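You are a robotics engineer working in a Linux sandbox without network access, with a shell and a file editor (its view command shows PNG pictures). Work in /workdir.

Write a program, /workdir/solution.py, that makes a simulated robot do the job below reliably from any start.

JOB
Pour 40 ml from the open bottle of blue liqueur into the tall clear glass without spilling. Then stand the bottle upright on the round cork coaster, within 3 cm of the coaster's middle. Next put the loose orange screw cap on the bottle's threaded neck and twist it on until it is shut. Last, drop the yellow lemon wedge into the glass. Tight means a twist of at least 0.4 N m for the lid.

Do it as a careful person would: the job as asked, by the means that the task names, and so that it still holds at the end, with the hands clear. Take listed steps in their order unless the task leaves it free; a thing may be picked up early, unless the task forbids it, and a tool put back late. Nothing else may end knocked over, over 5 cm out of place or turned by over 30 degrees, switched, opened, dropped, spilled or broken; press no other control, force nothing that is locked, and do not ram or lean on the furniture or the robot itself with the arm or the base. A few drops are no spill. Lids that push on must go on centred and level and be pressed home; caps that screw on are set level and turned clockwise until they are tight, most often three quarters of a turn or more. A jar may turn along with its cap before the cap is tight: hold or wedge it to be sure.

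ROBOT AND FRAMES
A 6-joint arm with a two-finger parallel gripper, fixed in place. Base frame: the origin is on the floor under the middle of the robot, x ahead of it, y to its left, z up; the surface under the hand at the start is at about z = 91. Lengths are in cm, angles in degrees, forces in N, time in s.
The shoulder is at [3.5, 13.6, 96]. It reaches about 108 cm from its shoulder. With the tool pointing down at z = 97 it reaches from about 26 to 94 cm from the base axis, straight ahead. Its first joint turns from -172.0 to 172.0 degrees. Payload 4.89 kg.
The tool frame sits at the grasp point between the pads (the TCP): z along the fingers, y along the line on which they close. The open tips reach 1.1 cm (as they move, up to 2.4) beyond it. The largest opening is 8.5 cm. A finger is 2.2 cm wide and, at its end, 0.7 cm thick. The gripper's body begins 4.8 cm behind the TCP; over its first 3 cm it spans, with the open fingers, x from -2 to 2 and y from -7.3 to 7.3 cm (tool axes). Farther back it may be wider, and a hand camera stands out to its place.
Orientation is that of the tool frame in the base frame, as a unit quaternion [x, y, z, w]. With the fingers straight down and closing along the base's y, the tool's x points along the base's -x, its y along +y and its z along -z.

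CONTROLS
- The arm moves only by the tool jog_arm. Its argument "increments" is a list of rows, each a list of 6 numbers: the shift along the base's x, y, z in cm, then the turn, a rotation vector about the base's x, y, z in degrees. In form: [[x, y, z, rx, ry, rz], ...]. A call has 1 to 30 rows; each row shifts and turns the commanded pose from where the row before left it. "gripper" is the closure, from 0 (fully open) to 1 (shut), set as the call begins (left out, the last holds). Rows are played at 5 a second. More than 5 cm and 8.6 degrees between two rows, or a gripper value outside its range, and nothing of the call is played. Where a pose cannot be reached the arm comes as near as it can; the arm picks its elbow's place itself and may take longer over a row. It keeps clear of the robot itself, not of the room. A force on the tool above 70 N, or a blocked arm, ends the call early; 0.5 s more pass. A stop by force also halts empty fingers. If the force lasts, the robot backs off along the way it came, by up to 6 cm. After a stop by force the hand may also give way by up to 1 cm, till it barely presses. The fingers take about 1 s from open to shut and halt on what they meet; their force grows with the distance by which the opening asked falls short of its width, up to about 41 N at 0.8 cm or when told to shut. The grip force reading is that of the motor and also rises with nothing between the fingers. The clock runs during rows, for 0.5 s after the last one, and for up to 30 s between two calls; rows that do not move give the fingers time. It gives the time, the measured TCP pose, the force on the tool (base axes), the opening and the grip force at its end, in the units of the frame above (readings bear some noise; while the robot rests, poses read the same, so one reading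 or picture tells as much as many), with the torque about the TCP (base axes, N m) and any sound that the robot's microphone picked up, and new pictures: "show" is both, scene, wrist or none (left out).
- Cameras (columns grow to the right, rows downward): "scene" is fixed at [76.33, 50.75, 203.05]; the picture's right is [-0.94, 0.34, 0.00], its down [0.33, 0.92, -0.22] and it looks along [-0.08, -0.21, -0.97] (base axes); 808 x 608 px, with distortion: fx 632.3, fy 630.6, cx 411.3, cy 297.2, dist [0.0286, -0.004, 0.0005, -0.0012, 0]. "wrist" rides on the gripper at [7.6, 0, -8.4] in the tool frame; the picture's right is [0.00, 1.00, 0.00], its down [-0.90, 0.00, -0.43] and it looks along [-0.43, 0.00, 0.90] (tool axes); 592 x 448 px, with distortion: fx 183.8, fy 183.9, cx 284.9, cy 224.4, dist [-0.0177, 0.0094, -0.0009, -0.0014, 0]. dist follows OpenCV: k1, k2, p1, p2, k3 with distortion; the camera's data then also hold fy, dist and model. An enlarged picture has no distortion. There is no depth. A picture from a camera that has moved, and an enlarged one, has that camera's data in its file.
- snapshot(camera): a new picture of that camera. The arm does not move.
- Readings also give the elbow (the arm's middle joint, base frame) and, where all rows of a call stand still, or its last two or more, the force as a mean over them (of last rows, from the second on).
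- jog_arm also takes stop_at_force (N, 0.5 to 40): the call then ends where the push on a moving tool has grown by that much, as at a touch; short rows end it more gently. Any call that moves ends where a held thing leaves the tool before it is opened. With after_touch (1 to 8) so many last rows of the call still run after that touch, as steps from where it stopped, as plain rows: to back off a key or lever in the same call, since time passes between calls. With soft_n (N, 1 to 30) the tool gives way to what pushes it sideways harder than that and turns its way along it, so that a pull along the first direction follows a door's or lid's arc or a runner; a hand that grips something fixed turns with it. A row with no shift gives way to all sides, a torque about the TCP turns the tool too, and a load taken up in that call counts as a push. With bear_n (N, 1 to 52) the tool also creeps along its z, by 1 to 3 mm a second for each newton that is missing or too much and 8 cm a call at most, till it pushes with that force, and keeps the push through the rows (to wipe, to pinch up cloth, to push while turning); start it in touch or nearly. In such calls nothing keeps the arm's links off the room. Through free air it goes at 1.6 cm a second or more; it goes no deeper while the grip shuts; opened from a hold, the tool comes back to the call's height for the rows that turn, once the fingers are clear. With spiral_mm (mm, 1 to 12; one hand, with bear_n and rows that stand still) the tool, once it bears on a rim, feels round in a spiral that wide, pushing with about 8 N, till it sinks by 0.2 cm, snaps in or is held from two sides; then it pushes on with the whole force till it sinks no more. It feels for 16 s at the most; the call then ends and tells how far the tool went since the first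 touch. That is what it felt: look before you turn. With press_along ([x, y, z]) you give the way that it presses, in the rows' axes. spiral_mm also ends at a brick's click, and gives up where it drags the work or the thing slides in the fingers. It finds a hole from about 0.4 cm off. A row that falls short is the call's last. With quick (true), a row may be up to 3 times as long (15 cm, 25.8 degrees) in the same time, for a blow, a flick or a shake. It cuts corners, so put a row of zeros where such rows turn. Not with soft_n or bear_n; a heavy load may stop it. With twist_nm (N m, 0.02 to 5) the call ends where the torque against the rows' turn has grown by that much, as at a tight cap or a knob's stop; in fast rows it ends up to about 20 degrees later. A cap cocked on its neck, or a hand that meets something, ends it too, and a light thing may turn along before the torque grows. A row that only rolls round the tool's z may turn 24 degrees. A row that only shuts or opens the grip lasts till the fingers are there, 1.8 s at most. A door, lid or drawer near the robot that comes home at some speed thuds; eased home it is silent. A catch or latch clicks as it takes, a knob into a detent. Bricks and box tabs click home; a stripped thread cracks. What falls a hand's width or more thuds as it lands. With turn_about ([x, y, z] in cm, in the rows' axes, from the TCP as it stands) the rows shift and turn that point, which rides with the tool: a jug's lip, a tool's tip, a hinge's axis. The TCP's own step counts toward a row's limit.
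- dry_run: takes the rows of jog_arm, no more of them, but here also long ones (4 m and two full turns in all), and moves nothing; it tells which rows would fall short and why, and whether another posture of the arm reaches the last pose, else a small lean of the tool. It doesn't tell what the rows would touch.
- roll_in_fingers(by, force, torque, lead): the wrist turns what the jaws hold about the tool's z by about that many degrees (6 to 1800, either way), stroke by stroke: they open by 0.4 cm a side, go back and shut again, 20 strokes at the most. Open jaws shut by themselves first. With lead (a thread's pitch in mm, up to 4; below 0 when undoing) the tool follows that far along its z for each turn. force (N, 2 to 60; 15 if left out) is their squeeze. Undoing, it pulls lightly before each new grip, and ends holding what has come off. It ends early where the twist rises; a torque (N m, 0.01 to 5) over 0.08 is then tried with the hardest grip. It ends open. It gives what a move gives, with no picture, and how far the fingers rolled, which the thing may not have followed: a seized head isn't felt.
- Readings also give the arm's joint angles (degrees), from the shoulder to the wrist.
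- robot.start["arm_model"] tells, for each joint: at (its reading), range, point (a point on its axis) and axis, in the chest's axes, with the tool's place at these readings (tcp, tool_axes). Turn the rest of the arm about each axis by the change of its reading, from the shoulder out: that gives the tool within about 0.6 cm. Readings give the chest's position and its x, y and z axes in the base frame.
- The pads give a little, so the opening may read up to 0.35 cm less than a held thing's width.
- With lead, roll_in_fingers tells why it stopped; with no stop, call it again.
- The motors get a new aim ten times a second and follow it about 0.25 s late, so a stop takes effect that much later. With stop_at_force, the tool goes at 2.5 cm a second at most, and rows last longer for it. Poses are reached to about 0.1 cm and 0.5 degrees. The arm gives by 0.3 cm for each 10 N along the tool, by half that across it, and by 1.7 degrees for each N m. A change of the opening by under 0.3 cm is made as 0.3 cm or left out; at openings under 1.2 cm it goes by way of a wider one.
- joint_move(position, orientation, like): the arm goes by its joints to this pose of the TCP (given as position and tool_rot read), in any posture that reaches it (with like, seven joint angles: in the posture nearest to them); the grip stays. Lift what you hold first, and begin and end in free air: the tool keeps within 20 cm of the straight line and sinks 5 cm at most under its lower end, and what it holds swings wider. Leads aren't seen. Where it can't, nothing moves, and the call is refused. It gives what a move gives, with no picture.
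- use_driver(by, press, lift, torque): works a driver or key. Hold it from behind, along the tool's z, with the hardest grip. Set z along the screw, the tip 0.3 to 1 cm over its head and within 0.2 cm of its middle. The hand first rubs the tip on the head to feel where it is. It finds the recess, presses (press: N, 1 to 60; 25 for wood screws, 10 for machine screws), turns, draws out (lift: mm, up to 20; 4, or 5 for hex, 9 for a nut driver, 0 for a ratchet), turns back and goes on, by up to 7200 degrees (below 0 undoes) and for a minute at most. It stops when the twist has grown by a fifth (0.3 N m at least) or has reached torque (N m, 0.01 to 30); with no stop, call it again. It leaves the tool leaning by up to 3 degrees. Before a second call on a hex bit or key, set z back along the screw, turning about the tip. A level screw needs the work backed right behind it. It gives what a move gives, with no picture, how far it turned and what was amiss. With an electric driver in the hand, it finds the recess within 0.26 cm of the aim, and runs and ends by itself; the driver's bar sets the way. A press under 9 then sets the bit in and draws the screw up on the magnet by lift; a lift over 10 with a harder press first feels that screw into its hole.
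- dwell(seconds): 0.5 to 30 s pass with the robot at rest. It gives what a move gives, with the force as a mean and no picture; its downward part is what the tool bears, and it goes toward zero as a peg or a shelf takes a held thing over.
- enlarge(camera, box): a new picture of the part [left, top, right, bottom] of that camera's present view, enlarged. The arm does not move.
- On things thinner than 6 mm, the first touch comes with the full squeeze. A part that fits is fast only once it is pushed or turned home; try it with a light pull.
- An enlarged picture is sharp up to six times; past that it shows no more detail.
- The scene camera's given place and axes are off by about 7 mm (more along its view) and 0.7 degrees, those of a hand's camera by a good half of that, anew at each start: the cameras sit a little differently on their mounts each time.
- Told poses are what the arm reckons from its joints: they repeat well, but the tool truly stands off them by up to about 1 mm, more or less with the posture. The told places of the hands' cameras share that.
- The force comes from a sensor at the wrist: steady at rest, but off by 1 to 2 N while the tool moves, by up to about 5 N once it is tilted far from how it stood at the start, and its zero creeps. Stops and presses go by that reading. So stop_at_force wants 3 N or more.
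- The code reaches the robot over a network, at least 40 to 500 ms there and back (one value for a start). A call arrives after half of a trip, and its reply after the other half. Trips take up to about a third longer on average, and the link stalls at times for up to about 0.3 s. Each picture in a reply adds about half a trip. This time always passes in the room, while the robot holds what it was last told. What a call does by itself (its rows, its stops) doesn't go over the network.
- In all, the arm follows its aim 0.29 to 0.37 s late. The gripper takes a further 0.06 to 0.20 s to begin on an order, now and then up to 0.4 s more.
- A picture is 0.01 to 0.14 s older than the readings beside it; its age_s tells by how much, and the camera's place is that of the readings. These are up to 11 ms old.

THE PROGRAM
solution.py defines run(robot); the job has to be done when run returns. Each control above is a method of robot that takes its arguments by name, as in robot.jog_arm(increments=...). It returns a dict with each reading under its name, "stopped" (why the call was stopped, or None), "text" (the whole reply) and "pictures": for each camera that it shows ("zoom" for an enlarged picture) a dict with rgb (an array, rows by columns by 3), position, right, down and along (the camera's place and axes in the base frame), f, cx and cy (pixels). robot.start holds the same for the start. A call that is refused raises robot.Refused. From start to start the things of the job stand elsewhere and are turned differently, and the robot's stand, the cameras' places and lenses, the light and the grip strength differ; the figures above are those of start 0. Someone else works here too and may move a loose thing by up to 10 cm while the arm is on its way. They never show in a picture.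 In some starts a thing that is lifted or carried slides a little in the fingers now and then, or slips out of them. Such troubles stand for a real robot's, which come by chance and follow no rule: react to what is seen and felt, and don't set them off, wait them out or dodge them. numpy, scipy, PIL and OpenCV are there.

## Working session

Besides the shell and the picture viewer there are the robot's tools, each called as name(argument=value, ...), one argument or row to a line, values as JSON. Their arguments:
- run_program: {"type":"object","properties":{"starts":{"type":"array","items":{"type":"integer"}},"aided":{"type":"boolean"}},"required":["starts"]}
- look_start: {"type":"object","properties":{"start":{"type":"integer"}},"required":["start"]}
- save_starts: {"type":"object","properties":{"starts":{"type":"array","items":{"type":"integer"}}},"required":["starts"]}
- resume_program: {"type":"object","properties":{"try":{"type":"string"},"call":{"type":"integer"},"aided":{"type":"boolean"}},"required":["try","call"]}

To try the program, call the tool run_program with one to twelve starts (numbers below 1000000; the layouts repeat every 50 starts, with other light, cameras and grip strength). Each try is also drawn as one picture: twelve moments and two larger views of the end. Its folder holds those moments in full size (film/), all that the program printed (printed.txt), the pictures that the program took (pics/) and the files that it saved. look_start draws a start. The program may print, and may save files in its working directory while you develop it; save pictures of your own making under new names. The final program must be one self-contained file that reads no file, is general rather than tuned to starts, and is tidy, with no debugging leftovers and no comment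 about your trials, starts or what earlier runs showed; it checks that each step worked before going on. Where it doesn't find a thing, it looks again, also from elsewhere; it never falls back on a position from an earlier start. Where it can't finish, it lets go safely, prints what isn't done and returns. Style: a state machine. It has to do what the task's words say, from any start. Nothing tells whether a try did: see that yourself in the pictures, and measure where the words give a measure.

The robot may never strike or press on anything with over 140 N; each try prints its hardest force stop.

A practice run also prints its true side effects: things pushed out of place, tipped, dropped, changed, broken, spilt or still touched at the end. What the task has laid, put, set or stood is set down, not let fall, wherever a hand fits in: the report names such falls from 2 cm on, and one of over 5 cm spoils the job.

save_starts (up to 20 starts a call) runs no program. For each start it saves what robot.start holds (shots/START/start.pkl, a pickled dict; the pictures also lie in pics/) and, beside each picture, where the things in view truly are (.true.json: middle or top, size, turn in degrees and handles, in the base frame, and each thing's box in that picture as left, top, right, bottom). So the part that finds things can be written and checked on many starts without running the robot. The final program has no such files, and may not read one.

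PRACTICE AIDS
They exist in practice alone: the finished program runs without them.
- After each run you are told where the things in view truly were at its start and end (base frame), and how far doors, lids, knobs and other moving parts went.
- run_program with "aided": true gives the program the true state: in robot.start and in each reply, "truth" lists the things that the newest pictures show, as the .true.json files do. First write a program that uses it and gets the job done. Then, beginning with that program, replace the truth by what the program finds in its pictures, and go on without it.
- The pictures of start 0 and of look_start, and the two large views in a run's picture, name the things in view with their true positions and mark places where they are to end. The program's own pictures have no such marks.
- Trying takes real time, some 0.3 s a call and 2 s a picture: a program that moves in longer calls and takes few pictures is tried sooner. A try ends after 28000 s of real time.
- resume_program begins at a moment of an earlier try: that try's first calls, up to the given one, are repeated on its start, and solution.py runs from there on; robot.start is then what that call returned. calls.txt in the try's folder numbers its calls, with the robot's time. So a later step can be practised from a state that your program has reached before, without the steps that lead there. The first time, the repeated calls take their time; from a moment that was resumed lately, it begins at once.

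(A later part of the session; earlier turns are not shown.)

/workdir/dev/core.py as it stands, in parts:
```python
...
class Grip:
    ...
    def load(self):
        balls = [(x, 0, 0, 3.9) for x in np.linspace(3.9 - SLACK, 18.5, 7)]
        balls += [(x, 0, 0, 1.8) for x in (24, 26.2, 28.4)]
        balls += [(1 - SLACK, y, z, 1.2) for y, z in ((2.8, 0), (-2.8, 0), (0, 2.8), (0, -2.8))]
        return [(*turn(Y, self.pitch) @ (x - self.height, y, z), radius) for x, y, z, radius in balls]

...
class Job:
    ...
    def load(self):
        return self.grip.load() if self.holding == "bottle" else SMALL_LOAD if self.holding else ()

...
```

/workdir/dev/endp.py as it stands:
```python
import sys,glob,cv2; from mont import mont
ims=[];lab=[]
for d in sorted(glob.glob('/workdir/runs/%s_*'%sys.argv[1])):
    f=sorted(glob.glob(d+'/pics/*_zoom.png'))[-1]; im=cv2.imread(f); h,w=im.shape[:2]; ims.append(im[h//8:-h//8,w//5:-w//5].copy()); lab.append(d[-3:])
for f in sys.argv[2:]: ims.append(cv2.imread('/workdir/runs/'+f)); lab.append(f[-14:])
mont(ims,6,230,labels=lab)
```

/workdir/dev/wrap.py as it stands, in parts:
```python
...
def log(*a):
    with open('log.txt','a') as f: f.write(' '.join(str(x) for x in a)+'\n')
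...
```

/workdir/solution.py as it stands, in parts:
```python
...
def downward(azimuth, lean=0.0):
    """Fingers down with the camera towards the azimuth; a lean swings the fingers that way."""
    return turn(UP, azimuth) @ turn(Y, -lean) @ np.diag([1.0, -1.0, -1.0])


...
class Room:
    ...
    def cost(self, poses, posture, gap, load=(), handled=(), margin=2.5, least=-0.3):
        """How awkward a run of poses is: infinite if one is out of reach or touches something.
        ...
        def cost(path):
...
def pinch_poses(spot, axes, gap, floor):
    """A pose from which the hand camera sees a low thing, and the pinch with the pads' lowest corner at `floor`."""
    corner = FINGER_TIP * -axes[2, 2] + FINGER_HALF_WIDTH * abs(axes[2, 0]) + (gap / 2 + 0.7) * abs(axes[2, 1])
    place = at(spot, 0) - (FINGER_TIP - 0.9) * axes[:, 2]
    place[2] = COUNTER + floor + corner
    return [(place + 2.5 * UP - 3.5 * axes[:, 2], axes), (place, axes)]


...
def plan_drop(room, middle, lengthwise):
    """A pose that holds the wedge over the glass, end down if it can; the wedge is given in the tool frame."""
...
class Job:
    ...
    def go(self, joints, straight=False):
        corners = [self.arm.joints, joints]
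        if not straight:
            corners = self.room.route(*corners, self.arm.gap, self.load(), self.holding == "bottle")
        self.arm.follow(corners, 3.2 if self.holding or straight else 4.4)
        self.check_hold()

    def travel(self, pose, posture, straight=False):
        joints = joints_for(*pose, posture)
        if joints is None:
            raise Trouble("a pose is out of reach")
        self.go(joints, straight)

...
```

```bash
cd /workdir/dev; cat src/b_room.py
```

```text
# ---------------------------------------------------------------- room and planning

def hand_balls(gap, load):
    """Balls (x, y, z, radius) in the tool frame round the hand, with those of the load that it holds."""
    half, tip = gap / 2, np.interp(gap, [3.4, 5, 7.3, OPEN], [FINGER_TIP, 2.15, 1.55, 1.1])
    finger = [(half + 0.3, tip - 1.1, 1.1), (half + 0.6, -1.3, 1.4), (half + 1.2, -3.6, 1.9),
              (4.2 + 0.3 * half, -6.3, 2.1), (3.8, -9.0, 2.6)]
    balls = [(0, side * y, z, radius) for y, z, radius in finger for side in (-1, 1)]
    balls += [(0, 0, -7.6, 2.7), (0, 0, -10.5, 4.1), (0, 0, -14.5, 4.3), (0, 0, -19, 4.7), (0, 0, -24.2, 5.8),
              (-3.9, 0, -9.4, 2.0), (-3.9, 0, -12, 2.0), (8.0, 0, -9.7, 3.1)]
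    return np.array([*balls, *load])


ARM_BALLS = [  # the point of the skeleton, the share of the way from it to the next, and the radius
    *[(0, share, 6.5) for share in (0.2, 0.4, 0.6, 0.8, 1.0)], (1, -0.15, 7.0), (2, 0, 6.5),
    *[(2, share, 5.3) for share in (0.17, 0.33, 0.5, 0.67, 0.83)],
    *[(3, share, 5.5) for share in (-0.19, 0.15, 0.55)], *[(4, share, 5.5) for share in (-0.25, 0.3, 1.0)]]
ARM_SHARES = np.array([np.eye(6)[point] * (1 - share) + np.eye(6)[point + 1] * share for point, share, _ in ARM_BALLS])
ARM_RADII = np.array(ARM_BALLS)[:, 2]
BIG_LINKS = 11  # the first so many balls lie where the hand could swing into its own arm
SMALL_LOAD = ((-1, 0, 1.2, 1.3), (1, 0, 1.2, 1.3))

POSTS = {  # upright cylinders (radius, height) round each thing
    "bottle": [(4.3, 20.0), (3.2, 22.5), (2.4, 31.0)],
    "glass": [(3.7, GLASS_HEIGHT)],
    "coaster": [(COASTER_RADIUS, COASTER_HEIGHT)],
    "cap": [(CAP_RADIUS, CAP_HEIGHT)],
    "lemon": [(WEDGE_LENGTH / 2, WEDGE_HEIGHT)],
    "lime": [(WEDGE_LENGTH / 2, WEDGE_HEIGHT)],
}


class Room:
    """Where the things stand, and which moves keep clear of them.

    Walls run along the counter's edges, so the rectangle in those directions round everything that
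    has stood in the room is free of them. Moves are chosen to stay inside it.
    """

    def __init__(self, eye):
        self.eye = eye
        self.spots = {}
        self.edges = np.eye(2)
        self.filled = [(*BASE[:2], 25.0)]

    def put(self, name, spot):
        self.spots[name] = np.array(spot[:2], float)
        self.filled.append((*spot[:2], POSTS[name][0][0] + 1.5))

    def free(self, spot, but):
        """The distance from a spot to the nearest thing but one."""
        return min(norm(spot - other) - POSTS[name][0][0] for name, other in self.spots.items() if name != but)

    def balls(self, joints, gap, load):
        place, axes, points = skeleton(np.atleast_2d(joints))
        hand = hand_balls(gap, load)
        centres = place[:, None] + hand[:, :3] @ np.swapaxes(axes, 1, 2)
        return np.concatenate([ARM_SHARES @ points, centres], 1), np.r_[ARM_RADII, hand[:, 3]]

    def note_arm(self, joints, gap):
        centres, radii = self.balls(joints, gap, ())
        self.filled += [(x, y, radius) for (x, y, _), radius in zip(centres[0], radii)]

    def clearance(self, joints, gap, load=(), handled=()):
        """For each set of joint angles: the least gap to a thing, and the reach past the free rectangle."""
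        centres, radii = self.balls(joints, gap, load)
        posts = np.array(STAND + [(*spot, *post) for name, spot in self.spots.items() if name not in handled
                                  for post in POSTS[name]])
        beside = norm(centres[:, :, None, :2] - posts[:, :2], axis=-1) - posts[:, 2]
        above = centres[:, :, None, 2] - COUNTER - posts[:, 3]
        gaps = np.where((beside > 0) & (above > 0), np.hypot(beside, above), np.maximum(beside, above))
        gaps[:, :BIG_LINKS, 0] = np.inf
        gaps = np.minimum(gaps.min(-1), centres[..., 2] - COUNTER) - radii
        own = norm(centres[:, len(ARM_RADII):, None] - centres[:, None, :BIG_LINKS], axis=-1)
        own -= radii[len(ARM_RADII):, None] + radii[:BIG_LINKS]

        filled = np.array(self.filled)
        inside, ours = filled[:, :2] @ self.edges, centres[..., :2] @ self.edges
        low, high = (inside - filled[:, 2:]).min(0), (inside + filled[:, 2:]).max(0)
        past = np.maximum(low - ours, ours - high).max(-1) + radii
        return np.minimum(gaps.min(1), own.min((1, 2))), past.max(1).clip(0)

    def hidden(self, joints, gap, load, point, radius):
        """How deeply the arm stands in the fixed camera's view of a disc."""
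        centres, radii = self.balls(joints, gap, load)
        sight = (self.eye - point) / norm(self.eye - point)
        along = np.maximum((centres - point) @ sight, 0)
        return max(0.0, (radii + radius - norm(centres - point - along[..., None] * sight, axis=-1)).max())

    def cost(self, poses, posture, gap, load=(), handled=(), margin=2.5, least=-0.3):
        """How awkward a run of poses is: infinite if one is out of reach or touches something.

        Gaps cost a little under `margin`, and much under `least`.
        """
        joints = []
        for pose in poses:
            joints.append(joints_for(*pose, posture))
            if joints[-1] is None:
                return np.inf
        joints = np.array(joints)
        gaps, past = self.clearance(joints, gap, load, handled)
        if gaps.min() < -0.3 or abs(np.diff(joints, axis=0)).max(initial=0) > 100 or np.ptp(np.sign(joints[:, 4])):
            return np.inf
        wrist_in_line = np.maximum(abs(abs(joints[:, 4]) - 90) - 55, 0).max()
        stretched = np.maximum(abs(joints[:, 2] - 85) - 62, 0).max()
        return 3 * np.maximum(margin - gaps, 0).mean() ** 2 + 30 * max(least - gaps.min(), 0) + 2 * past.max() \
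            + 0.4 * wrist_in_line + 0.3 * stretched

    def aside(self, joints, gap, load, point, radius):
        """Joint angles, not far from these, that leave the fixed camera's view of a disc free."""
        def options():
            for swing, height, pull in itertools.product(range(-60, 61, 10), (40, 50), (0, 15, 30, 45)):
                goal = raised(joints + swing * np.eye(6)[0], COUNTER + height, pull)
                if (goal > JOINT_RANGE[0]).all() and (goal < JOINT_RANGE[1]).all():
                    gaps, past = self.clearance(goal, gap, load)
                    yield 5 * max(4 - gaps[0], 0) + 2 * past[0] + self.hidden(goal, gap, load, point, radius) \
                        + norm(goal - joints) / 40, goal
        return cheapest(options(), "no place to stand aside")

    def route(self, start, goal, gap, load, upright):
        """Corners of a path in joint space that keeps clear of everything, and the load upright if asked."""
        margin = np.minimum(self.clearance(np.array([start, goal]), gap, load)[0] - 0.2, 3.5)
        ends, (first, _), _ = skeleton(np.array([start, goal]))

        def cost(path):
            joints = joint_path(path, 2.5)
            if np.ptp(np.sign(joints[:, 4])):
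                joints = between(joints, 2.6)
            if (joints < JOINT_RANGE[0] - 3).any() or (joints > JOINT_RANGE[1] + 3).any():
                return np.inf
            gaps, past = self.clearance(joints, gap, load)
            place, axes, _ = skeleton(joints)
            tilt = upright * np.degrees(np.arccos(np.clip(axes[:, 2] @ first[2], -1, 1))).max()
            wanted = np.minimum(margin + 0.25 * norm(place[:, None] - ends, axis=-1), 3.5).min(1)
            if tilt > 30 or (gaps < np.minimum(wanted, 1.0) - 0.5).any():
                return np.inf
            return norm(np.diff(place, axis=0), axis=1).sum() / 10 + len(joints) / 20 + tilt / 10 \
                + 8 * np.maximum(wanted - gaps, 0).max() + 2 * past.max()

        least, path = min(((cost(path), path) for path in paths_between(start, goal)), key=lambda option: option[0])
        return path if np.isfinite(least) else explore(start, goal, lambda *leg: cost(leg) < 35)


def paths_between(start, goal):
    """Ways between two sets of joint angles: direct, or raised and drawn in."""
    yield [start, goal]
    for height, pull in itertools.product(COUNTER + np.array([8, 16, 24, 32, 38, 46, 54]), (0, 12, 25)):
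        up, over = raised(start, height, pull), raised(goal, height, pull)
        yield from ([start, up, goal], [start, over, goal], [start, up, over, goal])
        for middle in ((up + over) / 2, np.r_[up[:3], over[3] + sum(up[1:3] - over[1:3]), over[4:]],
                       np.r_[over[:3], up[3] + sum(over[1:3] - up[1:3]), up[4:]]):
            yield [start, raised(start, height, 0), middle, raised(goal, height, 0), goal]


def explore(start, goal, free):
    """A way between two sets of joint angles, from random trees of `free` legs that grow from both ends."""
    chance, trees = np.random.default_rng(0), ([[start]], [[goal]])
    low, high = np.clip([np.minimum(start, goal) - 45, np.maximum(start, goal) + 45], *JOINT_RANGE)
    for side in (0, 1) * 2000:
        target = chance.uniform(low, high)
        branch = min(trees[side], key=lambda path: norm(path[-1] - target))
        node = branch[-1] + (target - branch[-1]) * min(chance.uniform(10, 60) / norm(target - branch[-1]), 1)
        wrist = (skeleton(node)[2][-1] - BASE) @ heading(node[0])
        if abs(node[4]) > IN_LINE and node[2] > 15 and wrist > 20 and free(branch[-1], node):
            other = min(trees[1 - side], key=lambda path: norm(path[-1] - node))
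            trees[side].append([*branch, node])
            if free(node, other[-1]):
                rest, path = [*branch, node, *other[::-1]][::-1 if side else 1], [start]
                while len(rest) > 1:
                    rest = rest[max((k for k in range(2, len(rest)) if free(rest[0], rest[k])), default=1):]
                    path.append(rest[0])
                return path
    raise Trouble("no clear way for the arm")


def cheapest(options, trouble):
    cost, choice = min(options, key=lambda option: option[0], default=(np.inf, None))
    if not np.isfinite(cost):
        raise Trouble(trouble)
    return choice


def azimuths(spot):
    """Directions for a level hand at a spot, with a small cost for turning away from the robot's own."""
    return [(abs(off) / 60, azimuth_of(spot - BASE[:2]) + off) for off in range(-96, 113, 8)]


def plan_overview(room, point):
    """A pose from which the hand camera looks down on a point and the counter round it."""
    def options():
        outward = azimuth_of(point - BASE)
        for rise, lean in itertools.product((18, 26, 38), (0, 20, 40, 60)):
            place = point + rise * (UP - np.tan(np.radians(lean / 1.5 + 10)) * heading(outward))
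            pose = place, downward(outward + 180, -lean)
            yield room.cost([pose], OVERHAND, OPEN, margin=6) + lean / 10 + abs(rise - 26) / 5, pose
    return cheapest(options(), "no place to look from")


def plan_calibration(room):
    """Two heights over the coaster, and at each two turns of the hand half a circle apart."""
    def options():
        spot = room.spots["coaster"]
        inward = np.r_[BASE[:2] - spot, 0] / norm(BASE[:2] - spot)
        for azimuth, (low, high), shift in itertools.product(
                azimuth_of(inward) + np.arange(-15, 166, 30), ((7, 21), (11, 24), (18, 33), (31, 40)),
                range(0, 360, 60)):
            aside = heading(shift)
            places = at(spot, high) + 6 * aside + 0.2 * high * inward, at(spot, low) + 0.2 * low * (aside + inward)
            poses = [(place, downward(azimuth - roll)) for roll in range(0, 181, 30) for place in places]
            yield room.cost(poses, OVERHAND, OPEN, margin=5) + low / 3, (places, azimuth)
    return cheapest(options(), "no room to look at the coaster")


class Grip:
    """How the hand holds the bottle: so high above its foot, with the fingers pitched down so far.

    The bottle's own axes have their origin at the grip, x towards the mouth and y the same as the tool's.
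    """

    def __init__(self, height, pitch):
        self.height, self.pitch, self.upright_pitch = height, pitch, pitch

    def tool(self, axes):
        """The tool's axes for the given axes of the bottle."""
        return axes @ turn(Y, -self.pitch)

    def load(self):
        balls = [(x, 0, 0, 3.9) for x in np.linspace(3.9 - SLACK, 18.5, 7)]
        balls += [(x, 0, 0, 1.8) for x in (24, 26.2, 28.4)]
        balls += [(1 - SLACK, y, z, 1.2) for y, z in ((2.8, 0), (-2.8, 0), (0, 2.8), (0, -2.8))]
        return [(*turn(Y, self.pitch) @ (x - self.height, y, z), radius) for x, y, z, radius in balls]

    def pose(self, spot, azimuth, base, short=0.0):
        """The hand at a bottle whose foot is `base` above the counter, or so far short of it along the fingers."""
        axes = self.tool(level(azimuth))
        return at(spot, base + self.height) - short * axes[:, 2], axes

    def approach(self, spot, azimuth, base):
        """The poses from which the hand camera sees the collar, short of the bottle, and round it."""
        short, axes = self.pose(spot, azimuth, base, 7.5)
        return [(at(short, base + 29), axes), (short, axes), self.pose(spot, azimuth, base)]


def hold_options(room, spot, base, grip):
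    """Costs and azimuths for the hand round a bottle at a spot; its way in leaves room to sag over the glass."""
    for extra, azimuth in azimuths(spot):
        look = grip.approach(spot, azimuth, base)[0]
        way = [grip.pose(spot, azimuth, base - 0.7, short) for short in (7.5, 5, 2.5, 0)]
        lifted = [grip.pose(spot, azimuth, base + rise) for rise in (4.5, LIFT)]
        yield extra + room.cost([look, *way], SIDEWAYS, OPEN, (), ["bottle"], least=0.5) \
            + room.cost(lifted, SIDEWAYS, 7.3, grip.load(), ["bottle"]), azimuth


def plan_bottle_grip(room, base):
    """The grip and the azimuth to take the bottle with, such that it can also be stood on the coaster."""
    def options():
        for rank, (height, pitch) in enumerate(BOTTLE_GRIPS):
            grip = Grip(height, pitch)
            taking, azimuth = min(hold_options(room, room.spots["bottle"], base, grip))
            standing, _ = min(hold_options(room, room.spots["coaster"], COASTER_HEIGHT, grip))
            yield 1.5 * height + 2.5 * rank + taking + min(standing, 1000), (grip, azimuth)
    return cheapest(options(), "no way to have the hand round the bottle")


class Pour:
    """Poses that tip the held bottle sideways over the glass."""

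    BACK = 16.0

    def __init__(self, glass, grip, azimuth, side):
        self.glass, self.grip, self.azimuth, self.side = glass, grip, azimuth, side

    def axes(self, tilt):
        return level(self.azimuth) @ turn(UP, self.side * tilt)

    def pose(self, tilt, back=0.0):
        """The pose at a tilt, drawn so far back from the glass."""
        lip = (BOTTLE_HEIGHT - self.grip.height) * X + self.side * MOUTH_RADIUS * Y
        target = at(self.glass, GLASS_HEIGHT + 2.0) - 0.6 * self.side * level(self.azimuth)[:, 1]
        place = target - self.axes(max(tilt, FLOWING)) @ lip - back * heading(self.azimuth)
        lowest = heading(tilt)[:2] @ (self.grip.height + SLACK, BOTTLE_RADIUS)
        place[2] = max(place[2], COUNTER + lowest + 4.0)
        return place, self.grip.tool(self.axes(tilt))

    def ready(self, back=0.0):
        """Tipped, but well short of running. Drawn back by BACK, the hand camera sees the level."""
        return self.pose(READY, back)


def plan_pour(room, grip):
    def options():
        glass = room.spots["glass"]
        for (extra, azimuth), side in itertools.product(azimuths(glass), (1, -1)):
            pour = Pour(glass, grip, azimuth, side)
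            poses = [pour.pose(0, Pour.BACK), pour.pose(30, Pour.BACK), pour.ready(Pour.BACK),
                     pour.ready(Pour.BACK / 2), pour.ready(), pour.pose(FLOWING + 5)]
            cost = room.cost(poses, SIDEWAYS, 7.3, grip.load(), ["glass"])
            if np.isfinite(cost):
                joints = joints_for(*poses[4], SIDEWAYS)
                yield extra + cost + room.hidden(joints, 7.3, (), at(glass, GLASS_HEIGHT + 2), 4.0), pour
    return cheapest(options(), "no way to tip the bottle over the glass")


def plan_righting(room, pour):
    """How far back from the glass the bottle is brought upright: as far as the arm has room for."""
    return min((pour.BACK, 11.0, 6.0, 0.0), key=lambda back: room.cost(
        [pour.pose(tilt, back) for tilt in (READY, 30, 0)], SIDEWAYS, 7.3, pour.grip.load(), ["glass"]) - 3 * back)


def outflow(past, seconds):
    """The volume that runs out of the bottle in that time when it is tilted so far past the lip."""
    past = np.maximum(past, 1e-6)
    return ML_PER_DEGREE * (past - (past ** -0.5 + FLOW * seconds / (2 * ML_PER_DEGREE)) ** -2)


def fit_brim(doses):
    """The tilt at which the unpoured liqueur reached the lip, from doses (tilt, seconds, volume before, after)."""
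    brims = FULL + np.arange(-3, 10, 0.02)
    misfit = 0.1 * (brims - FULL) ** 2
    for tilt, seconds, before, after in doses:
        expected, got = outflow(tilt - brims - before / ML_PER_DEGREE, seconds), after - before
        misfit = 0.75 * misfit + ((expected - got) / (1 + 0.05 * (expected + abs(got)))) ** 2
    return brims[misfit.argmin()]


def palm_pose(spot, azimuth, above=0.0):
    """The open hand with its palm on the cap of the bottle that stands on the coaster."""
    return at(spot, COASTER_HEIGHT + CAPPED_HEIGHT - PALM + above), downward(azimuth)


def plan_palm(room):
    """The azimuth that leaves most room to turn clockwise, and the hand's joint angles clear above the cap."""
    def options():
        spot = room.spots["bottle"]
        across = heading(azimuth_of(spot - BASE[:2]) - 90)
        for azimuth, lean in itertools.product(range(0, 360, 10), (0, 10, 20, 30)):
            place, axes = palm_pose(spot, azimuth, 7.5)
            low = joints_for(*palm_pose(spot, azimuth, 0.6), OVERHAND)
            high = joints_for(place, turn(across, lean) @ axes, OVERHAND)
            if low is not None and high is not None and high[2] > 12 and abs(high[5] - low[5]) < 30:
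                yield low[5] + 3 * lean, (azimuth, high)
    return cheapest(options(), "the palm does not reach the cap")


def plan_drawing(room):
    """Poses for the fingertips behind the coaster, before and after they draw it within the palm's reach."""
    def options():
        spot = room.spots["coaster"]
        inward = azimuth_of(BASE[:2] - spot)
        for way, length, back, lean in itertools.product(
                inward + np.arange(-45, 46, 15), np.arange(1.2, 15, 0.8), (1, -1), (0, 20, 40)):
            spare = PALM_REACH - norm(spot + length * heading(way)[:2] - BASE[:2])
            if spare > 0.3:
                axes = downward(way + 90 + 90 * back, back * lean)
                touching = 5.7 - lean / 100  # how far behind its middle the fingers meet the coaster's edge
                poses = [pinch_poses(spot + (shift - touching) * heading(way)[:2], axes, 4.0, 0.1)[1]
                         for shift in (-0.9, length)]
                crowding = max(COASTER_RADIUS + 1 - room.free(spot + length * heading(way)[:2], "coaster"), 0)
                yield room.cost(poses, OVERHAND, 4.0, (), ["coaster"]) + 5 * crowding + max(1.5 - spare, 0) \
                    + length / 5 + lean / 10 + 20 * (length > 4.5), poses
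    return cheapest(options(), "no way to draw the coaster nearer")


def cap_pose(spot, cap, axes, above):
    """The hand with the foot of the cap, given in the tool frame, so far above the standing bottle's mouth."""
    return at(spot, COASTER_HEIGHT + BOTTLE_HEIGHT + above) - axes @ cap, axes


def plan_screwing(room, lean, cap):
    """For fingers that lean so on the cap: the cost, the azimuth to begin at and how far one stroke turns."""
    spot = room.spots["bottle"]
    options = [(np.inf, 0, 0)]
    for azimuth in azimuth_of(BASE[:2] - spot) + np.arange(-40, 181, 10):
        cost = room.cost([cap_pose(spot, cap, downward(azimuth, lean), HOVER)], OVERHAND, 3.5, SMALL_LOAD, ["bottle"])
        stroke = 0
        while stroke < 320 and np.isfinite(cost):
            poses = [cap_pose(spot, cap, downward(azimuth - angle, lean), -1.5) for angle in (stroke, stroke + 20)]
            if room.cost(poses, OVERHAND, 5.0, (), ["bottle"]) > cost + 12:
                break
            stroke += 20
        if stroke >= 60:
            options.append((cost + max(lean / 1.5, -lean / 2) + (320 - stroke) / 25, azimuth, stroke))
    return min(options)


def pinch_poses(spot, axes, gap, floor):
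    """A pose from which the hand camera sees a low thing, and the pinch with the pads' lowest corner at `floor`."""
    corner = FINGER_TIP * -axes[2, 2] + FINGER_HALF_WIDTH * abs(axes[2, 0]) + (gap / 2 + 0.7) * abs(axes[2, 1])
    place = at(spot, 0) - (FINGER_TIP - 0.9) * axes[:, 2]
    place[2] = COUNTER + floor + corner
    return [(place + 2.5 * UP - 3.5 * axes[:, 2], axes), (place, axes)]


def plan_cap_grip(room):
    """The posture, azimuth and lean of a grip on the cap with which it can also be screwed on."""
    def options():
        spot = room.spots["cap"]
        for lean in (0, -10, 10, -20, 20, -30, 30):
            place, axes = pinch_poses(spot, downward(0, lean), 5.5, 0.5)[1]
            screwing = plan_screwing(room, lean, (at(spot, -0.5) - place) @ axes)[0]
            for off, posture in itertools.product(range(-160, 161, 20), (OVERHAND, FLIPPED)):
                azimuth = azimuth_of(BASE[:2] - spot) + off
                poses = pinch_poses(spot, downward(azimuth, lean), 5.5, 0.5)
                yield screwing + room.cost(poses, posture, 5.5, (), ["cap"]) + abs(off) / 200 - posture, \
                    (posture, azimuth, lean)
    return cheapest(options(), "no way to take the cap")


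def lemon_grips(room, lengthwise, failed=()):
    """Costs, with the posture, axes and opening, of pinches on the wedge; those like a failed one cost more."""
    for posture, skew, back, lean, bank in itertools.product(
            (OVERHAND, FLIPPED), (0, -12, 12, -24, 24, -45, 45, -68, 68), (0, 180), range(-56, 57, 7), (0, -7, 7)):
        axes, gap = downward(lengthwise + back + skew, lean) @ turn(X, bank), ACROSS if abs(skew) < 30 else ASKEW
        yield room.cost(pinch_poses(room.spots["lemon"], axes, gap, 0.2), posture, gap, (), ["lemon"]) \
            + (skew / 6) ** 2 + max(lean / 8, -lean / 5) + abs(bank) - posture \
            + sum(4 * (norm(turn_between(axes, other)) < 10) for other in failed), (posture, axes, gap)


def with_bottle_stood(room):
    later = copy.copy(room)
    later.spots = {**room.spots, "bottle": room.spots["coaster"]}
    return later


def bottle_would_block_lemon(room, lengthwise):
    now, later = (min(cost for cost, _ in lemon_grips(stage, lengthwise)) for stage in (room, with_bottle_stood(room)))
    return later > max(12, now + 1)


def plan_laying(room, held):
    """A free spot among the things for the wedge, and joint angles that lay it as the axes `held` took it."""
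    later, inside = with_bottle_stood(room), np.array(list(room.spots.values())) @ room.edges
    spots = np.array(list(itertools.product(*np.linspace(inside.min(0), inside.max(0), 9).T))) @ room.edges.T

    def options():
        for spot, angle in itertools.product(spots, range(-180, 180, 30)):
            poses = pinch_poses(spot, turn(UP, angle) @ held, ACROSS, 0.2)
            again = pinch_poses(spot, downward(azimuth_of(poses[1][1][:, 1]) + 90), ACROSS, 0.2)
            yield room.cost(poses, OVERHAND, ACROSS) + later.cost(again, OVERHAND, ACROSS, margin=5) \
                + abs(angle) / 180 + 3 * max(8 - room.free(spot, "lemon"), 0), (spot, joints_for(*poses[1], OVERHAND))
    return cheapest(options(), "no place to lay the wedge")


def plan_drop(room, middle, lengthwise):
    """A pose that holds the wedge over the glass, end down if it can; the wedge is given in the tool frame."""
    def options():
        glass = room.spots["glass"]
        for posture, off, lean in itertools.product((OVERHAND, FLIPPED), range(-170, 181, 10), range(-80, 81, 10)):
            axes = downward(azimuth_of(glass - BASE[:2]) + off, lean)
            slope = np.degrees(np.arcsin(min(abs(axes[2] @ lengthwise), 1)))
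            place = at(glass, GLASS_HEIGHT + 1.8 + slope / 90) - axes @ middle
            yield room.cost([(place, axes), (place + 5 * UP, axes)], posture, ACROSS) \
                + max(70 - slope, 0) / 5 + abs(lean) / 40 - posture, (posture, place, axes)
    return cheapest(options(), "no way to hold the wedge over the glass")
```

```bash
cd /workdir/dev; python endp.py 079; grep -h CREEP ../runs/080_*/log.txt | head -80
```

```text
CREEP start t 0 [-0.06  0.03  1.51] gap 1.91 tilt 0
CREEP out t 6 [-0.11  0.09  1.49] gap 1.85 tilt 71
CREEP back t 11 [-0.03  0.09  1.53] gap 1.85 tilt 2
CREEP out t 17 [-0.03  0.11  1.65] gap 1.75 tilt 71
CREEP back t 22 [-0.06  0.21  1.65] gap 1.75 tilt 7
CREEP out t 28 [-0.09  0.13  1.66] gap 1.75 tilt 70
CREEP back t 34 [-0.11  0.19  1.68] gap 1.72 tilt 9
CREEP LOST t 37 [ 2.29 -9.05 11.01] gap 1.32 tilt 120
CREEP start t 0 [-0.05 -0.15  1.66] gap 1.68 tilt 1
CREEP out t 10 [ 0.12 -0.05  1.75] gap 1.68 tilt 77
CREEP LOST t 18 [ 6.36 -9.99 18.34] gap 1.33 tilt 0
CREEP start t 0 [0.11 0.13 1.55] gap 1.85 tilt 3
CREEP out t 6 [0.07 0.07 1.54] gap 1.85 tilt 70
CREEP back t 12 [0.13 0.15 1.6 ] gap 1.85 tilt 3
CREEP out t 18 [0.1  0.07 1.53] gap 1.85 tilt 70
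CREEP back t 24 [0.17 0.23 1.71] gap 1.71 tilt 9
CREEP LOST t 27 [-0.32  8.78 10.76] gap 1.15 tilt 120
CREEP start t 0 [0.06 0.12 1.68] gap 1.79 tilt 0
CREEP out t 11 [ 0.16 -0.03  1.69] gap 1.79 tilt 77
CREEP back t 21 [0.14 0.14 1.71] gap 1.79 tilt 0
CREEP out t 32 [0.12 0.   1.76] gap 1.79 tilt 77
CREEP back t 43 [0.16 0.11 1.73] gap 1.79 tilt 0
CREEP out t 53 [0.05 0.02 1.75] gap 1.79 tilt 78
CREEP back t 64 [0.08 0.36 2.04] gap 1.6 tilt 16
CREEP out t 75 [0.13 0.21 2.04] gap 1.6 tilt 79
CREEP back t 85 [0.11 0.36 2.03] gap 1.6 tilt 16
CREEP start t 0 [-0.14 -0.03  1.58] gap 1.79 tilt 0
CREEP out t 9 [-0.2  -0.07  1.62] gap 1.79 tilt 77
CREEP back t 18 [-0.18 -0.01  1.66] gap 1.79 tilt 0
CREEP out t 27 [-0.18 -0.29  1.96] gap 1.64 tilt 78
CREEP LOST t 36 [-0.19 -0.24  2.11] gap 1.48 tilt 7
CREEP start t 0 [-0.14 -0.16  1.91] gap 1.65 tilt 3
CREEP out t 11 [-0.09 -0.07  1.87] gap 1.65 tilt 74
CREEP back t 22 [-0.09 -0.15  1.9 ] gap 1.65 tilt 3
CREEP out t 33 [-0.05 -0.16  1.9 ] gap 1.61 tilt 75
CREEP back t 44 [-0.12 -0.2   1.86] gap 1.61 tilt 3
CREEP out t 55 [-0.03 -0.16  1.91] gap 1.61 tilt 74
CREEP back t 66 [-0.15 -0.13  1.88] gap 1.61 tilt 4
CREEP out t 77 [-0.13 -0.15  1.92] gap 1.61 tilt 74
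CREEP back t 87 [-0.11 -0.13  1.87] gap 1.61 tilt 4
CREEP start t 0 [-0.07  0.03  1.56] gap 1.81 tilt 2
CREEP out t 11 [-0.05  0.05  1.62] gap 1.81 tilt 70
CREEP back t 22 [0.04 0.24 1.83] gap 1.6 tilt 12
CREEP LOST t 29 [ -1.25 -18.85  20.23] gap 1.2 tilt 120
CREEP start t 0 [-0.27 -0.12  1.61] gap 1.76 tilt 5
CREEP out t 6 [-0.26 -0.09  1.7 ] gap 1.76 tilt 77
CREEP back t 12 [-0.19 -0.08  1.62] gap 1.76 tilt 5
CREEP out t 18 [-0.3  -0.14  1.68] gap 1.76 tilt 77
CREEP back t 24 [-0.23 -0.25  1.72] gap 1.72 tilt 8
CREEP LOST t 28 [20.07 -6.4  16.32] gap 1.33 tilt 0
CREEP start t 0 [-0.2  -0.    1.54] gap 1.85 tilt 0
CREEP out t 11 [-0.18 -0.04  1.55] gap 1.85 tilt 70
CREEP back t 21 [-0.18 -0.04  1.56] gap 1.85 tilt 1
CREEP out t 31 [-0.23 -0.12  1.55] gap 1.85 tilt 70
CREEP back t 42 [-0.27 -0.06  1.59] gap 1.85 tilt 1
CREEP out t 52 [-0.23 -0.11  1.56] gap 1.85 tilt 70
CREEP back t 63 [-0.24 -0.04  1.6 ] gap 1.8 tilt 1
CREEP out t 73 [-0.19 -0.03  1.6 ] gap 1.8 tilt 70
CREEP back t 83 [-0.23 -0.04  1.57] gap 1.8 tilt 1
CREEP start t 0 [ 0.14 -0.08  1.71] gap 1.84 tilt 1
CREEP out t 9 [ 0.07 -0.02  1.67] gap 1.84 tilt 76
CREEP back t 18 [ 0.14 -0.14  1.73] gap 1.84 tilt 1
CREEP out t 27 [ 0.08 -0.    1.69] gap 1.79 tilt 76
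CREEP back t 36 [ 0.16 -0.08  1.77] gap 1.79 tilt 1
CREEP out t 45 [0.01 0.01 1.71] gap 1.79 tilt 77
CREEP back t 54 [ 0.1  -0.15  1.76] gap 1.79 tilt 1
CREEP out t 63 [0.07 0.02 1.69] gap 1.79 tilt 76
CREEP back t 72 [ 0.18 -0.17  1.74] gap 1.79 tilt 1
```

View /workdir/dev/m.jpg

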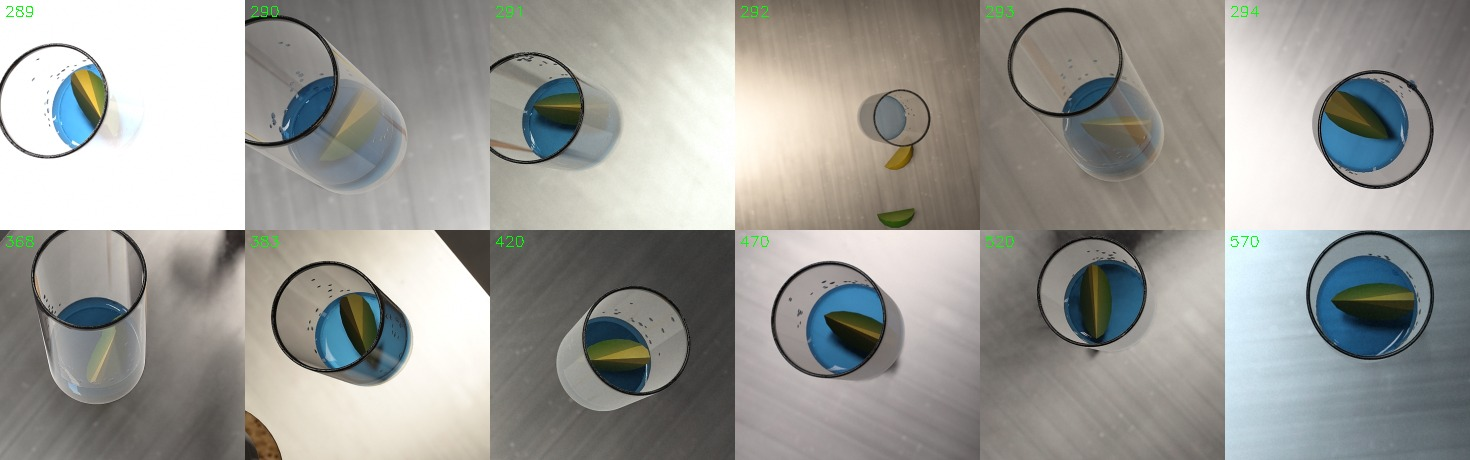

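```bash
cd /workdir; cat start0/pics/000_scene.true.json 2>/dev/null | python -c "
import json,sys
d=json.load(sys.stdin)
print(d)" | head -c 3000; ls shots | head -3; ls shots/0/pics; python - <<'E'
import json,glob
f=glob.glob('/workdir/shots/0/pics/*scene*.true.json')[0]
d=json.load(open(f))
for t in (d if isinstance(d,list) else d.get('things',d)): print(t)
E
ls runs/080_*/ | head -60
```

```text
0
1
10
000_scene.json
000_scene.png
000_scene.true.json
000_wrist.json
000_wrist.png
000_wrist.true.json
{'name': 'blue curacao bottle', 'centre': [72.6, 54.7, 105.9], 'size': [7.4, 7.4, 29.8], 'yaw': 104.0, 'tilt': 0, 'foot_top_z': [91.0, 120.8], 'box': [421, 429, 474, 481]}
{'name': 'tall glass', 'centre': [84.8, 40.5, 98.5], 'size': [6.4, 6.2, 15.0], 'yaw': -53.0, 'tilt': 0, 'foot_top_z': [91.0, 106.0], 'box': [319, 372, 366, 416]}
{'name': 'coaster', 'centre': [70.2, 26.2, 91.3], 'size': [10.0, 10.0, 0.6], 'yaw': -139.0, 'tilt': 0, 'foot_top_z': [91.0, 91.6], 'box': [372, 269, 428, 323]}
{'name': 'lemon wedge', 'centre': [102.6, -4.5, 91.9], 'size': [4.8, 2.1, 1.8], 'yaw': 110.0, 'tilt': 0, 'foot_top_z': [91.0, 92.8], 'box': [169, 196, 188, 217]}
runs/080_start125/:
calls.txt
ck_0.pkl
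ck_17.pkl
ck_25.pkl
ck_6.pkl
film
film.png
log.txt
pics
printed.txt
solution.py
v

runs/080_start209/:
calls.txt
ck_0.pkl
ck_11.pkl
ck_19.pkl
film
film.png
log.txt
pics
printed.txt
solution.py
v

runs/080_start252/:
calls.txt
ck_0.pkl
ck_11.pkl
ck_19.pkl
film
film.png
log.txt
pics
printed.txt
solution.py
v

runs/080_start274/:
calls.txt
ck_0.pkl
ck_11.pkl
ck_20.pkl
film
film.png
log.txt
pics
printed.txt
solution.py
v

runs/080_start292/:
calls.txt
ck_0.pkl
ck_11.pkl
ck_19.pkl
film
film.pngTraceback (most recent call last):
  File "<string>", line 3, in <module>
    d=json.load(sys.stdin)
    return loads(fp.read(),
        cls=cls, object_hook=object_hook,
        parse_float=parse_float, parse_int=parse_int,
        parse_constant=parse_constant, object_pairs_hook=object_pairs_hook, **kw)
    return _default_decoder.decode(s)
           ~~~~~~~~~~~~~~~~~~~~~~~^^^
    obj, end = self.raw_decode(s, idx=_w(s, 0).end())
               ~~~~~~~~~~~~~~~^^^^^^^^^^^^^^^^^^^^^^^
    raise JSONDecodeError("Expecting value", s, err.value) from None
json.decoder.JSONDecodeError: Expecting value: line 1 column 1 (char 0)
```

```bash
cd /workdir/dev; cat build.sh; cat > creep.py <<'E'
import sys; sys.path.insert(0,'/workdir/dev')
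import wrap, numpy as np, itertools
VAR='weak'
def hook(core,job,P):
    J=core.Job; cal=J.calibrate
    if VAR=='weak': core.PINCH=1.8
    if VAR.startswith('length'):
        core.PINCH=4.45 if VAR=='length' else 3.9
        def lemon_grips(room, lengthwise, failed=()):
            for posture, back, lean in itertools.product((core.OVERHAND, core.FLIPPED), (0, 180), range(-56, 57, 7)):
                axes, gap = core.downward(lengthwise + back + 90, lean), 6.5
                yield room.cost(core.pinch_poses(room.spots["lemon"], axes, gap, 0.2), posture, gap, (), ["lemon"]) + max(lean / 8, -lean / 5) - posture, (posture, axes, gap)
        core.lemon_grips=lemon_grips
    def calibrate(self):
        s=cal(self)
        if not self.calibrated: return s
        self.done|={'poured','stood','capped','tight'}; self.crowded=False
        return 'take_lemon'
    def drop_lemon(self):
        arm=self.arm; home=arm.joints; t0=arm.time
        posture,place,axes=core.plan_drop(self.room,*self.wedge)
        def say(tag):
            t=P.T.get('lemon'); wrap.log('CREEP',tag,'t %.0f'%(arm.time-t0),(np.array(t['centre'])-arm.place)@arm.axes,'gap',arm.gap,'tilt',t['tilt'])
        say('start')
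        try:
            for k in range(4):
                self.travel((place+5*core.UP,axes),posture); say('out')
                self.go(home); say('back')
        except core.Trouble as e: say('LOST')
        return None
    J.calibrate,J.drop_lemon=calibrate,drop_lemon
def run(robot): wrap.run(robot,hook=hook)
E
cp creep.py ../solution.py
```

```text
cd /workdir/dev/src && cat [a-z]_*.py > ../core.py
```

run_program(
  starts=[292,252,125,209,603,604],
  aided=true,
)

```text
start 292: the program ran to its end; ended at 127 s after 44 calls; force stops 0; side effects: none; picture: runs/081_start292/film.png
truly, at the start (base frame, cm): blue curacao bottle middle [73.0, 43.3, 105.9], turned 118.0 degrees; tall glass middle [93.2, 19.3, 98.5], turned -169.0 degrees; coaster middle [53.5, 13.0, 91.3], turned 134.0 degrees; lemon wedge middle [90.1, -8.8, 91.9], turned -22.0 degrees
truly, at the end (base frame, cm): blue curacao bottle middle [73.0, 43.3, 105.9], turned 118.0 degrees; tall glass middle [93.2, 19.3, 98.5], turned -169.0 degrees; coaster middle [47.9, 15.2, 91.3], turned 131.0 degrees; lemon wedge middle [90.1, -9.1, 91.9], turned -24.0 degrees; lime wedge middle [102.1, 10.0, 91.9], turned -135.0 degrees; lid middle [64.3, 7.8, 92.2], turned -135.0 degrees; plug middle [132.8, -2.4, 92.6], turned -45.0 degrees
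truly, parts that move: top bar sink unit drawer slides from 0 (shut) to 475 (open) mm: 0 at the start, 0 to 0 on the way, 0 at the end; second bar sink unit drawer slides from 0 (shut) to 475 (open) mm: 0 at the start, 0 to 0 on the way, 0 at the end
Not done: drop the lemon wedge into the glass

start 252: the program ran to its end; ended at 42 s after 20 calls; force stops 0; side effects: none; picture: runs/081_start252/film.png
truly, at the start (base frame, cm): blue curacao bottle middle [65.1, 57.6, 105.9], turned -161.0 degrees; tall glass middle [86.8, -2.9, 98.5], turned 151.0 degrees; coaster middle [58.6, 33.6, 91.3], turned 8.0 degrees; lemon wedge middle [58.6, -2.0, 91.9], turned -143.0 degrees
truly, at the end (base frame, cm): blue curacao bottle middle [65.1, 57.6, 105.9], turned -161.0 degrees; tall glass middle [86.8, -2.9, 98.5], turned 151.0 degrees; coaster middle [58.6, 33.6, 91.3], turned 8.0 degrees; lemon wedge middle [68.1, -4.5, 91.7], turned -96.0 degrees; lime wedge middle [66.8, -20.2, 91.9], turned 180.0 degrees; lid middle [46.0, 5.0, 92.2], turned 180.0 degrees
truly, parts that move: top bar sink unit drawer slides from 0 (shut) to 475 (open) mm: 0 at the start, 0 to 0 on the way, 0 at the end; second bar sink unit drawer slides from 0 (shut) to 475 (open) mm: 0 at the start, 0 to 0 on the way, 0 at the end
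Not done: drop the lemon wedge into the glass

start 125: the program ran to its end; ended at 78 s after 25 calls; force stops 0; side effects: none; picture: runs/081_start125/film.png
truly, at the start (base frame, cm): blue curacao bottle middle [50.7, 46.3, 105.9], turned 134.0 degrees; tall glass middle [89.4, 8.6, 98.5], turned -27.0 degrees; coaster middle [43.4, 25.3, 91.3], turned 53.0 degrees; lemon wedge middle [84.7, -22.1, 91.9], turned 141.0 degrees
truly, at the end (base frame, cm): blue curacao bottle middle [50.7, 46.3, 105.9], turned 134.0 degrees; tall glass middle [89.4, 8.6, 98.5], turned -27.0 degrees; coaster middle [43.4, 25.3, 91.3], turned 53.0 degrees; lemon wedge middle [102.2, 15.3, 91.7], turned 73.0 degrees; lime wedge middle [93.3, -0.2, 91.9], turned -135.0 degrees; lid middle [64.3, 14.9, 92.2], turned -135.0 degrees; plug middle [132.8, 4.7, 92.6], turned -45.0 degrees
truly, parts that move: top bar sink unit drawer slides from 0 (shut) to 475 (open) mm: 0 at the start, 0 to 0 on the way, 0 at the end; second bar sink unit drawer slides from 0 (shut) to 475 (open) mm: 0 at the start, 0 to 0 on the way, 0 at the end
Not done: drop the lemon wedge into the glass

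start 209: the program ran to its end; ended at 116 s after 35 calls; force stops 0; side effects: none; picture: runs/081_start209/film.png
truly, at the start (base frame, cm): blue curacao bottle middle [37.9, 44.7, 105.9], turned 5.0 degrees; tall glass middle [92.1, 36.3, 98.5], turned 116.0 degrees; coaster middle [75.2, 25.0, 91.3], turned 129.0 degrees; lemon wedge middle [92.0, 12.6, 91.9], turned -7.0 degrees
truly, at the end (base frame, cm): blue curacao bottle middle [37.9, 44.7, 105.9], turned 5.0 degrees; tall glass middle [92.1, 36.3, 98.5], turned 116.0 degrees; coaster middle [75.2, 25.0, 91.3], turned 129.0 degrees; lemon wedge middle [92.0, 12.4, 91.9], turned -7.0 degrees; lime wedge middle [99.9, 0.2, 91.9], turned -135.0 degrees; lid middle [71.4, 14.8, 92.2], turned -135.0 degrees
truly, parts that move: top bar sink unit drawer slides from 0 (shut) to 475 (open) mm: 0 at the start, 0 to 0 on the way, 0 at the end; second bar sink unit drawer slides from 0 (shut) to 475 (open) mm: 0 at the start, 0 to 0 on the way, 0 at the end
Not done: drop the lemon wedge into the glass

start 603: the program ran to its end; ended at 126 s after 35 calls; force stops 0; side effects: lemon wedge is still touched; picture: runs/081_start603/film.png
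truly, at the start (base frame, cm): blue curacao bottle middle [51.4, 47.9, 105.9], turned 116.0 degrees; tall glass middle [74.0, 28.1, 98.5], turned 41.0 degrees; coaster middle [59.0, 27.4, 91.3], turned 139.0 degrees; lemon wedge middle [75.2, 6.8, 91.9], turned 52.0 degrees
truly, at the end (base frame, cm): blue curacao bottle middle [51.4, 47.9, 105.9], turned 116.0 degrees; tall glass middle [74.0, 28.1, 98.5], turned 41.0 degrees; coaster middle [59.0, 27.4, 91.3], turned 139.0 degrees; lemon wedge middle [75.4, 6.7, 97.8], turned 53.0 degrees; lid middle [64.3, 14.9, 92.2], turned -135.0 degrees; lime wedge middle [93.0, 0.1, 91.9], turned -135.0 degrees
truly, parts that move: top bar sink unit drawer slides from 0 (shut) to 475 (open) mm: 0 at the start, 0 to 0 on the way, 0 at the end; second bar sink unit drawer slides from 0 (shut) to 475 (open) mm: 0 at the start, 0 to 0 on the way, 0 at the end
Not done: drop the lemon wedge into the glass

start 604: the program ran to its end; ended at 86 s after 27 calls; force stops 0; side effects: lemon wedge is still touched; picture: runs/081_start604/film.png
truly, at the start (base frame, cm): blue curacao bottle middle [47.6, 31.2, 105.9], turned 5.0 degrees; tall glass middle [91.5, 37.2, 98.5], turned 91.0 degrees; coaster middle [65.0, 44.1, 91.3], turned -9.0 degrees; lemon wedge middle [68.3, 30.2, 91.9], turned 37.0 degrees
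truly, at the end (base frame, cm): blue curacao bottle middle [47.6, 31.2, 105.9], turned 5.0 degrees; tall glass middle [91.5, 37.2, 98.5], turned 91.0 degrees; coaster middle [65.0, 44.1, 91.3], turned -9.0 degrees; lemon wedge middle [68.4, 30.1, 97.9], turned 43.0 degrees; lid middle [64.3, 14.9, 92.2], turned -135.0 degrees; lime wedge middle [97.9, 12.9, 91.9], turned -135.0 degrees
truly, parts that move: top bar sink unit drawer slides from 0 (shut) to 475 (open) mm: 0 at the start, 0 to 0 on the way, 0 at the end; second bar sink unit drawer slides from 0 (shut) to 475 (open) mm: 0 at the start, 0 to 0 on the way, 0 at the end
Not done: drop the lemon wedge into the glass
```

```bash
cd /workdir/dev; for d in ../runs/081_*; do echo $d; grep -h CREEP $d/log.txt; done; sed -i "s/^VAR=.*/VAR='length'/" creep.py; cp creep.py ../solution.py
```

```text
../runs/081_start125
CREEP start t 0 [-0.07  0.05  1.49] gap 1.95 tilt 0
CREEP out t 7 [-0.1   0.01  1.49] gap 1.95 tilt 70
CREEP back t 14 [-0.1  0.1  1.5] gap 1.91 tilt 1
CREEP out t 20 [-0.11  0.04  1.48] gap 1.91 tilt 70
CREEP back t 28 [-0.08  0.08  1.54] gap 1.91 tilt 0
CREEP out t 34 [-0.11  0.    1.58] gap 1.91 tilt 70
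CREEP LOST t 38 [12.08 -9.62 22.31] gap 1.85 tilt 134
../runs/081_start209
CREEP start t 0 [ 0.59 -0.16  7.59] gap 1.84 tilt 0
CREEP out t 10 [-17.8   23.03  15.83] gap 1.84 tilt 0
CREEP back t 20 [ 0.64 -0.18  7.64] gap 1.84 tilt 0
CREEP out t 30 [-18.    22.96  15.86] gap 1.84 tilt 0
CREEP back t 40 [ 0.65 -0.17  7.65] gap 1.84 tilt 0
CREEP out t 50 [-18.05  22.95  15.7 ] gap 1.84 tilt 0
CREEP back t 60 [ 0.53 -0.14  7.62] gap 1.84 tilt 0
CREEP out t 70 [-18.    22.99  15.8 ] gap 1.84 tilt 0
CREEP back t 81 [ 0.65 -0.23  7.66] gap 1.84 tilt 0
../runs/081_start252
CREEP start t 0 [-0.06  0.14  1.54] gap 1.93 tilt 2
CREEP LOST t 4 [-10.92   8.61  10.49] gap 1.78 tilt 120
../runs/081_start292
CREEP start t 0 [ 0.56 -0.01  7.58] gap 1.85 tilt 0
CREEP out t 9 [-26.39  23.13  -7.4 ] gap 1.85 tilt 0
CREEP back t 18 [0.56 0.06 7.6 ] gap 1.85 tilt 0
CREEP out t 26 [-26.49  23.1   -7.34] gap 1.85 tilt 0
CREEP back t 35 [ 0.61 -0.01  7.61] gap 1.85 tilt 0
CREEP out t 44 [-26.41  23.06  -7.56] gap 1.85 tilt 0
CREEP back t 53 [0.56 0.01 7.62] gap 1.85 tilt 0
CREEP out t 62 [-26.54  22.97  -7.64] gap 1.85 tilt 0
CREEP back t 71 [0.64 0.06 7.59] gap 1.85 tilt 0
../runs/081_start603
CREEP start t 0 [0.02 0.07 1.56] gap 1.81 tilt 3
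CREEP out t 11 [0.   0.15 1.57] gap 1.77 tilt 70
CREEP back t 21 [-0.03  0.08  1.58] gap 1.77 tilt 3
CREEP out t 31 [0.01 0.11 1.67] gap 1.77 tilt 70
CREEP back t 41 [0.   0.12 1.64] gap 1.77 tilt 3
CREEP out t 52 [-0.01  0.1   1.56] gap 1.77 tilt 70
CREEP back t 62 [0.08 0.11 1.65] gap 1.77 tilt 3
CREEP out t 72 [0.01 0.12 1.67] gap 1.77 tilt 70
CREEP back t 82 [0.01 0.1  1.65] gap 1.77 tilt 4
../runs/081_start604
CREEP start t 0 [-0.1  -0.12  1.64] gap 1.83 tilt 2
CREEP out t 6 [-0.18 -0.05  1.67] gap 1.83 tilt 77
CREEP back t 12 [-0.15 -0.07  1.57] gap 1.83 tilt 2
CREEP out t 18 [-0.18 -0.11  1.61] gap 1.83 tilt 77
CREEP back t 24 [-0.15 -0.17  1.6 ] gap 1.83 tilt 2
CREEP out t 30 [-0.18 -0.1   1.69] gap 1.83 tilt 77
CREEP back t 36 [-0.12 -0.07  1.65] gap 1.83 tilt 2
CREEP out t 42 [-0.16 -0.15  1.64] gap 1.83 tilt 77
CREEP back t 48 [-0.18 -0.07  1.63] gap 1.83 tilt 2
```

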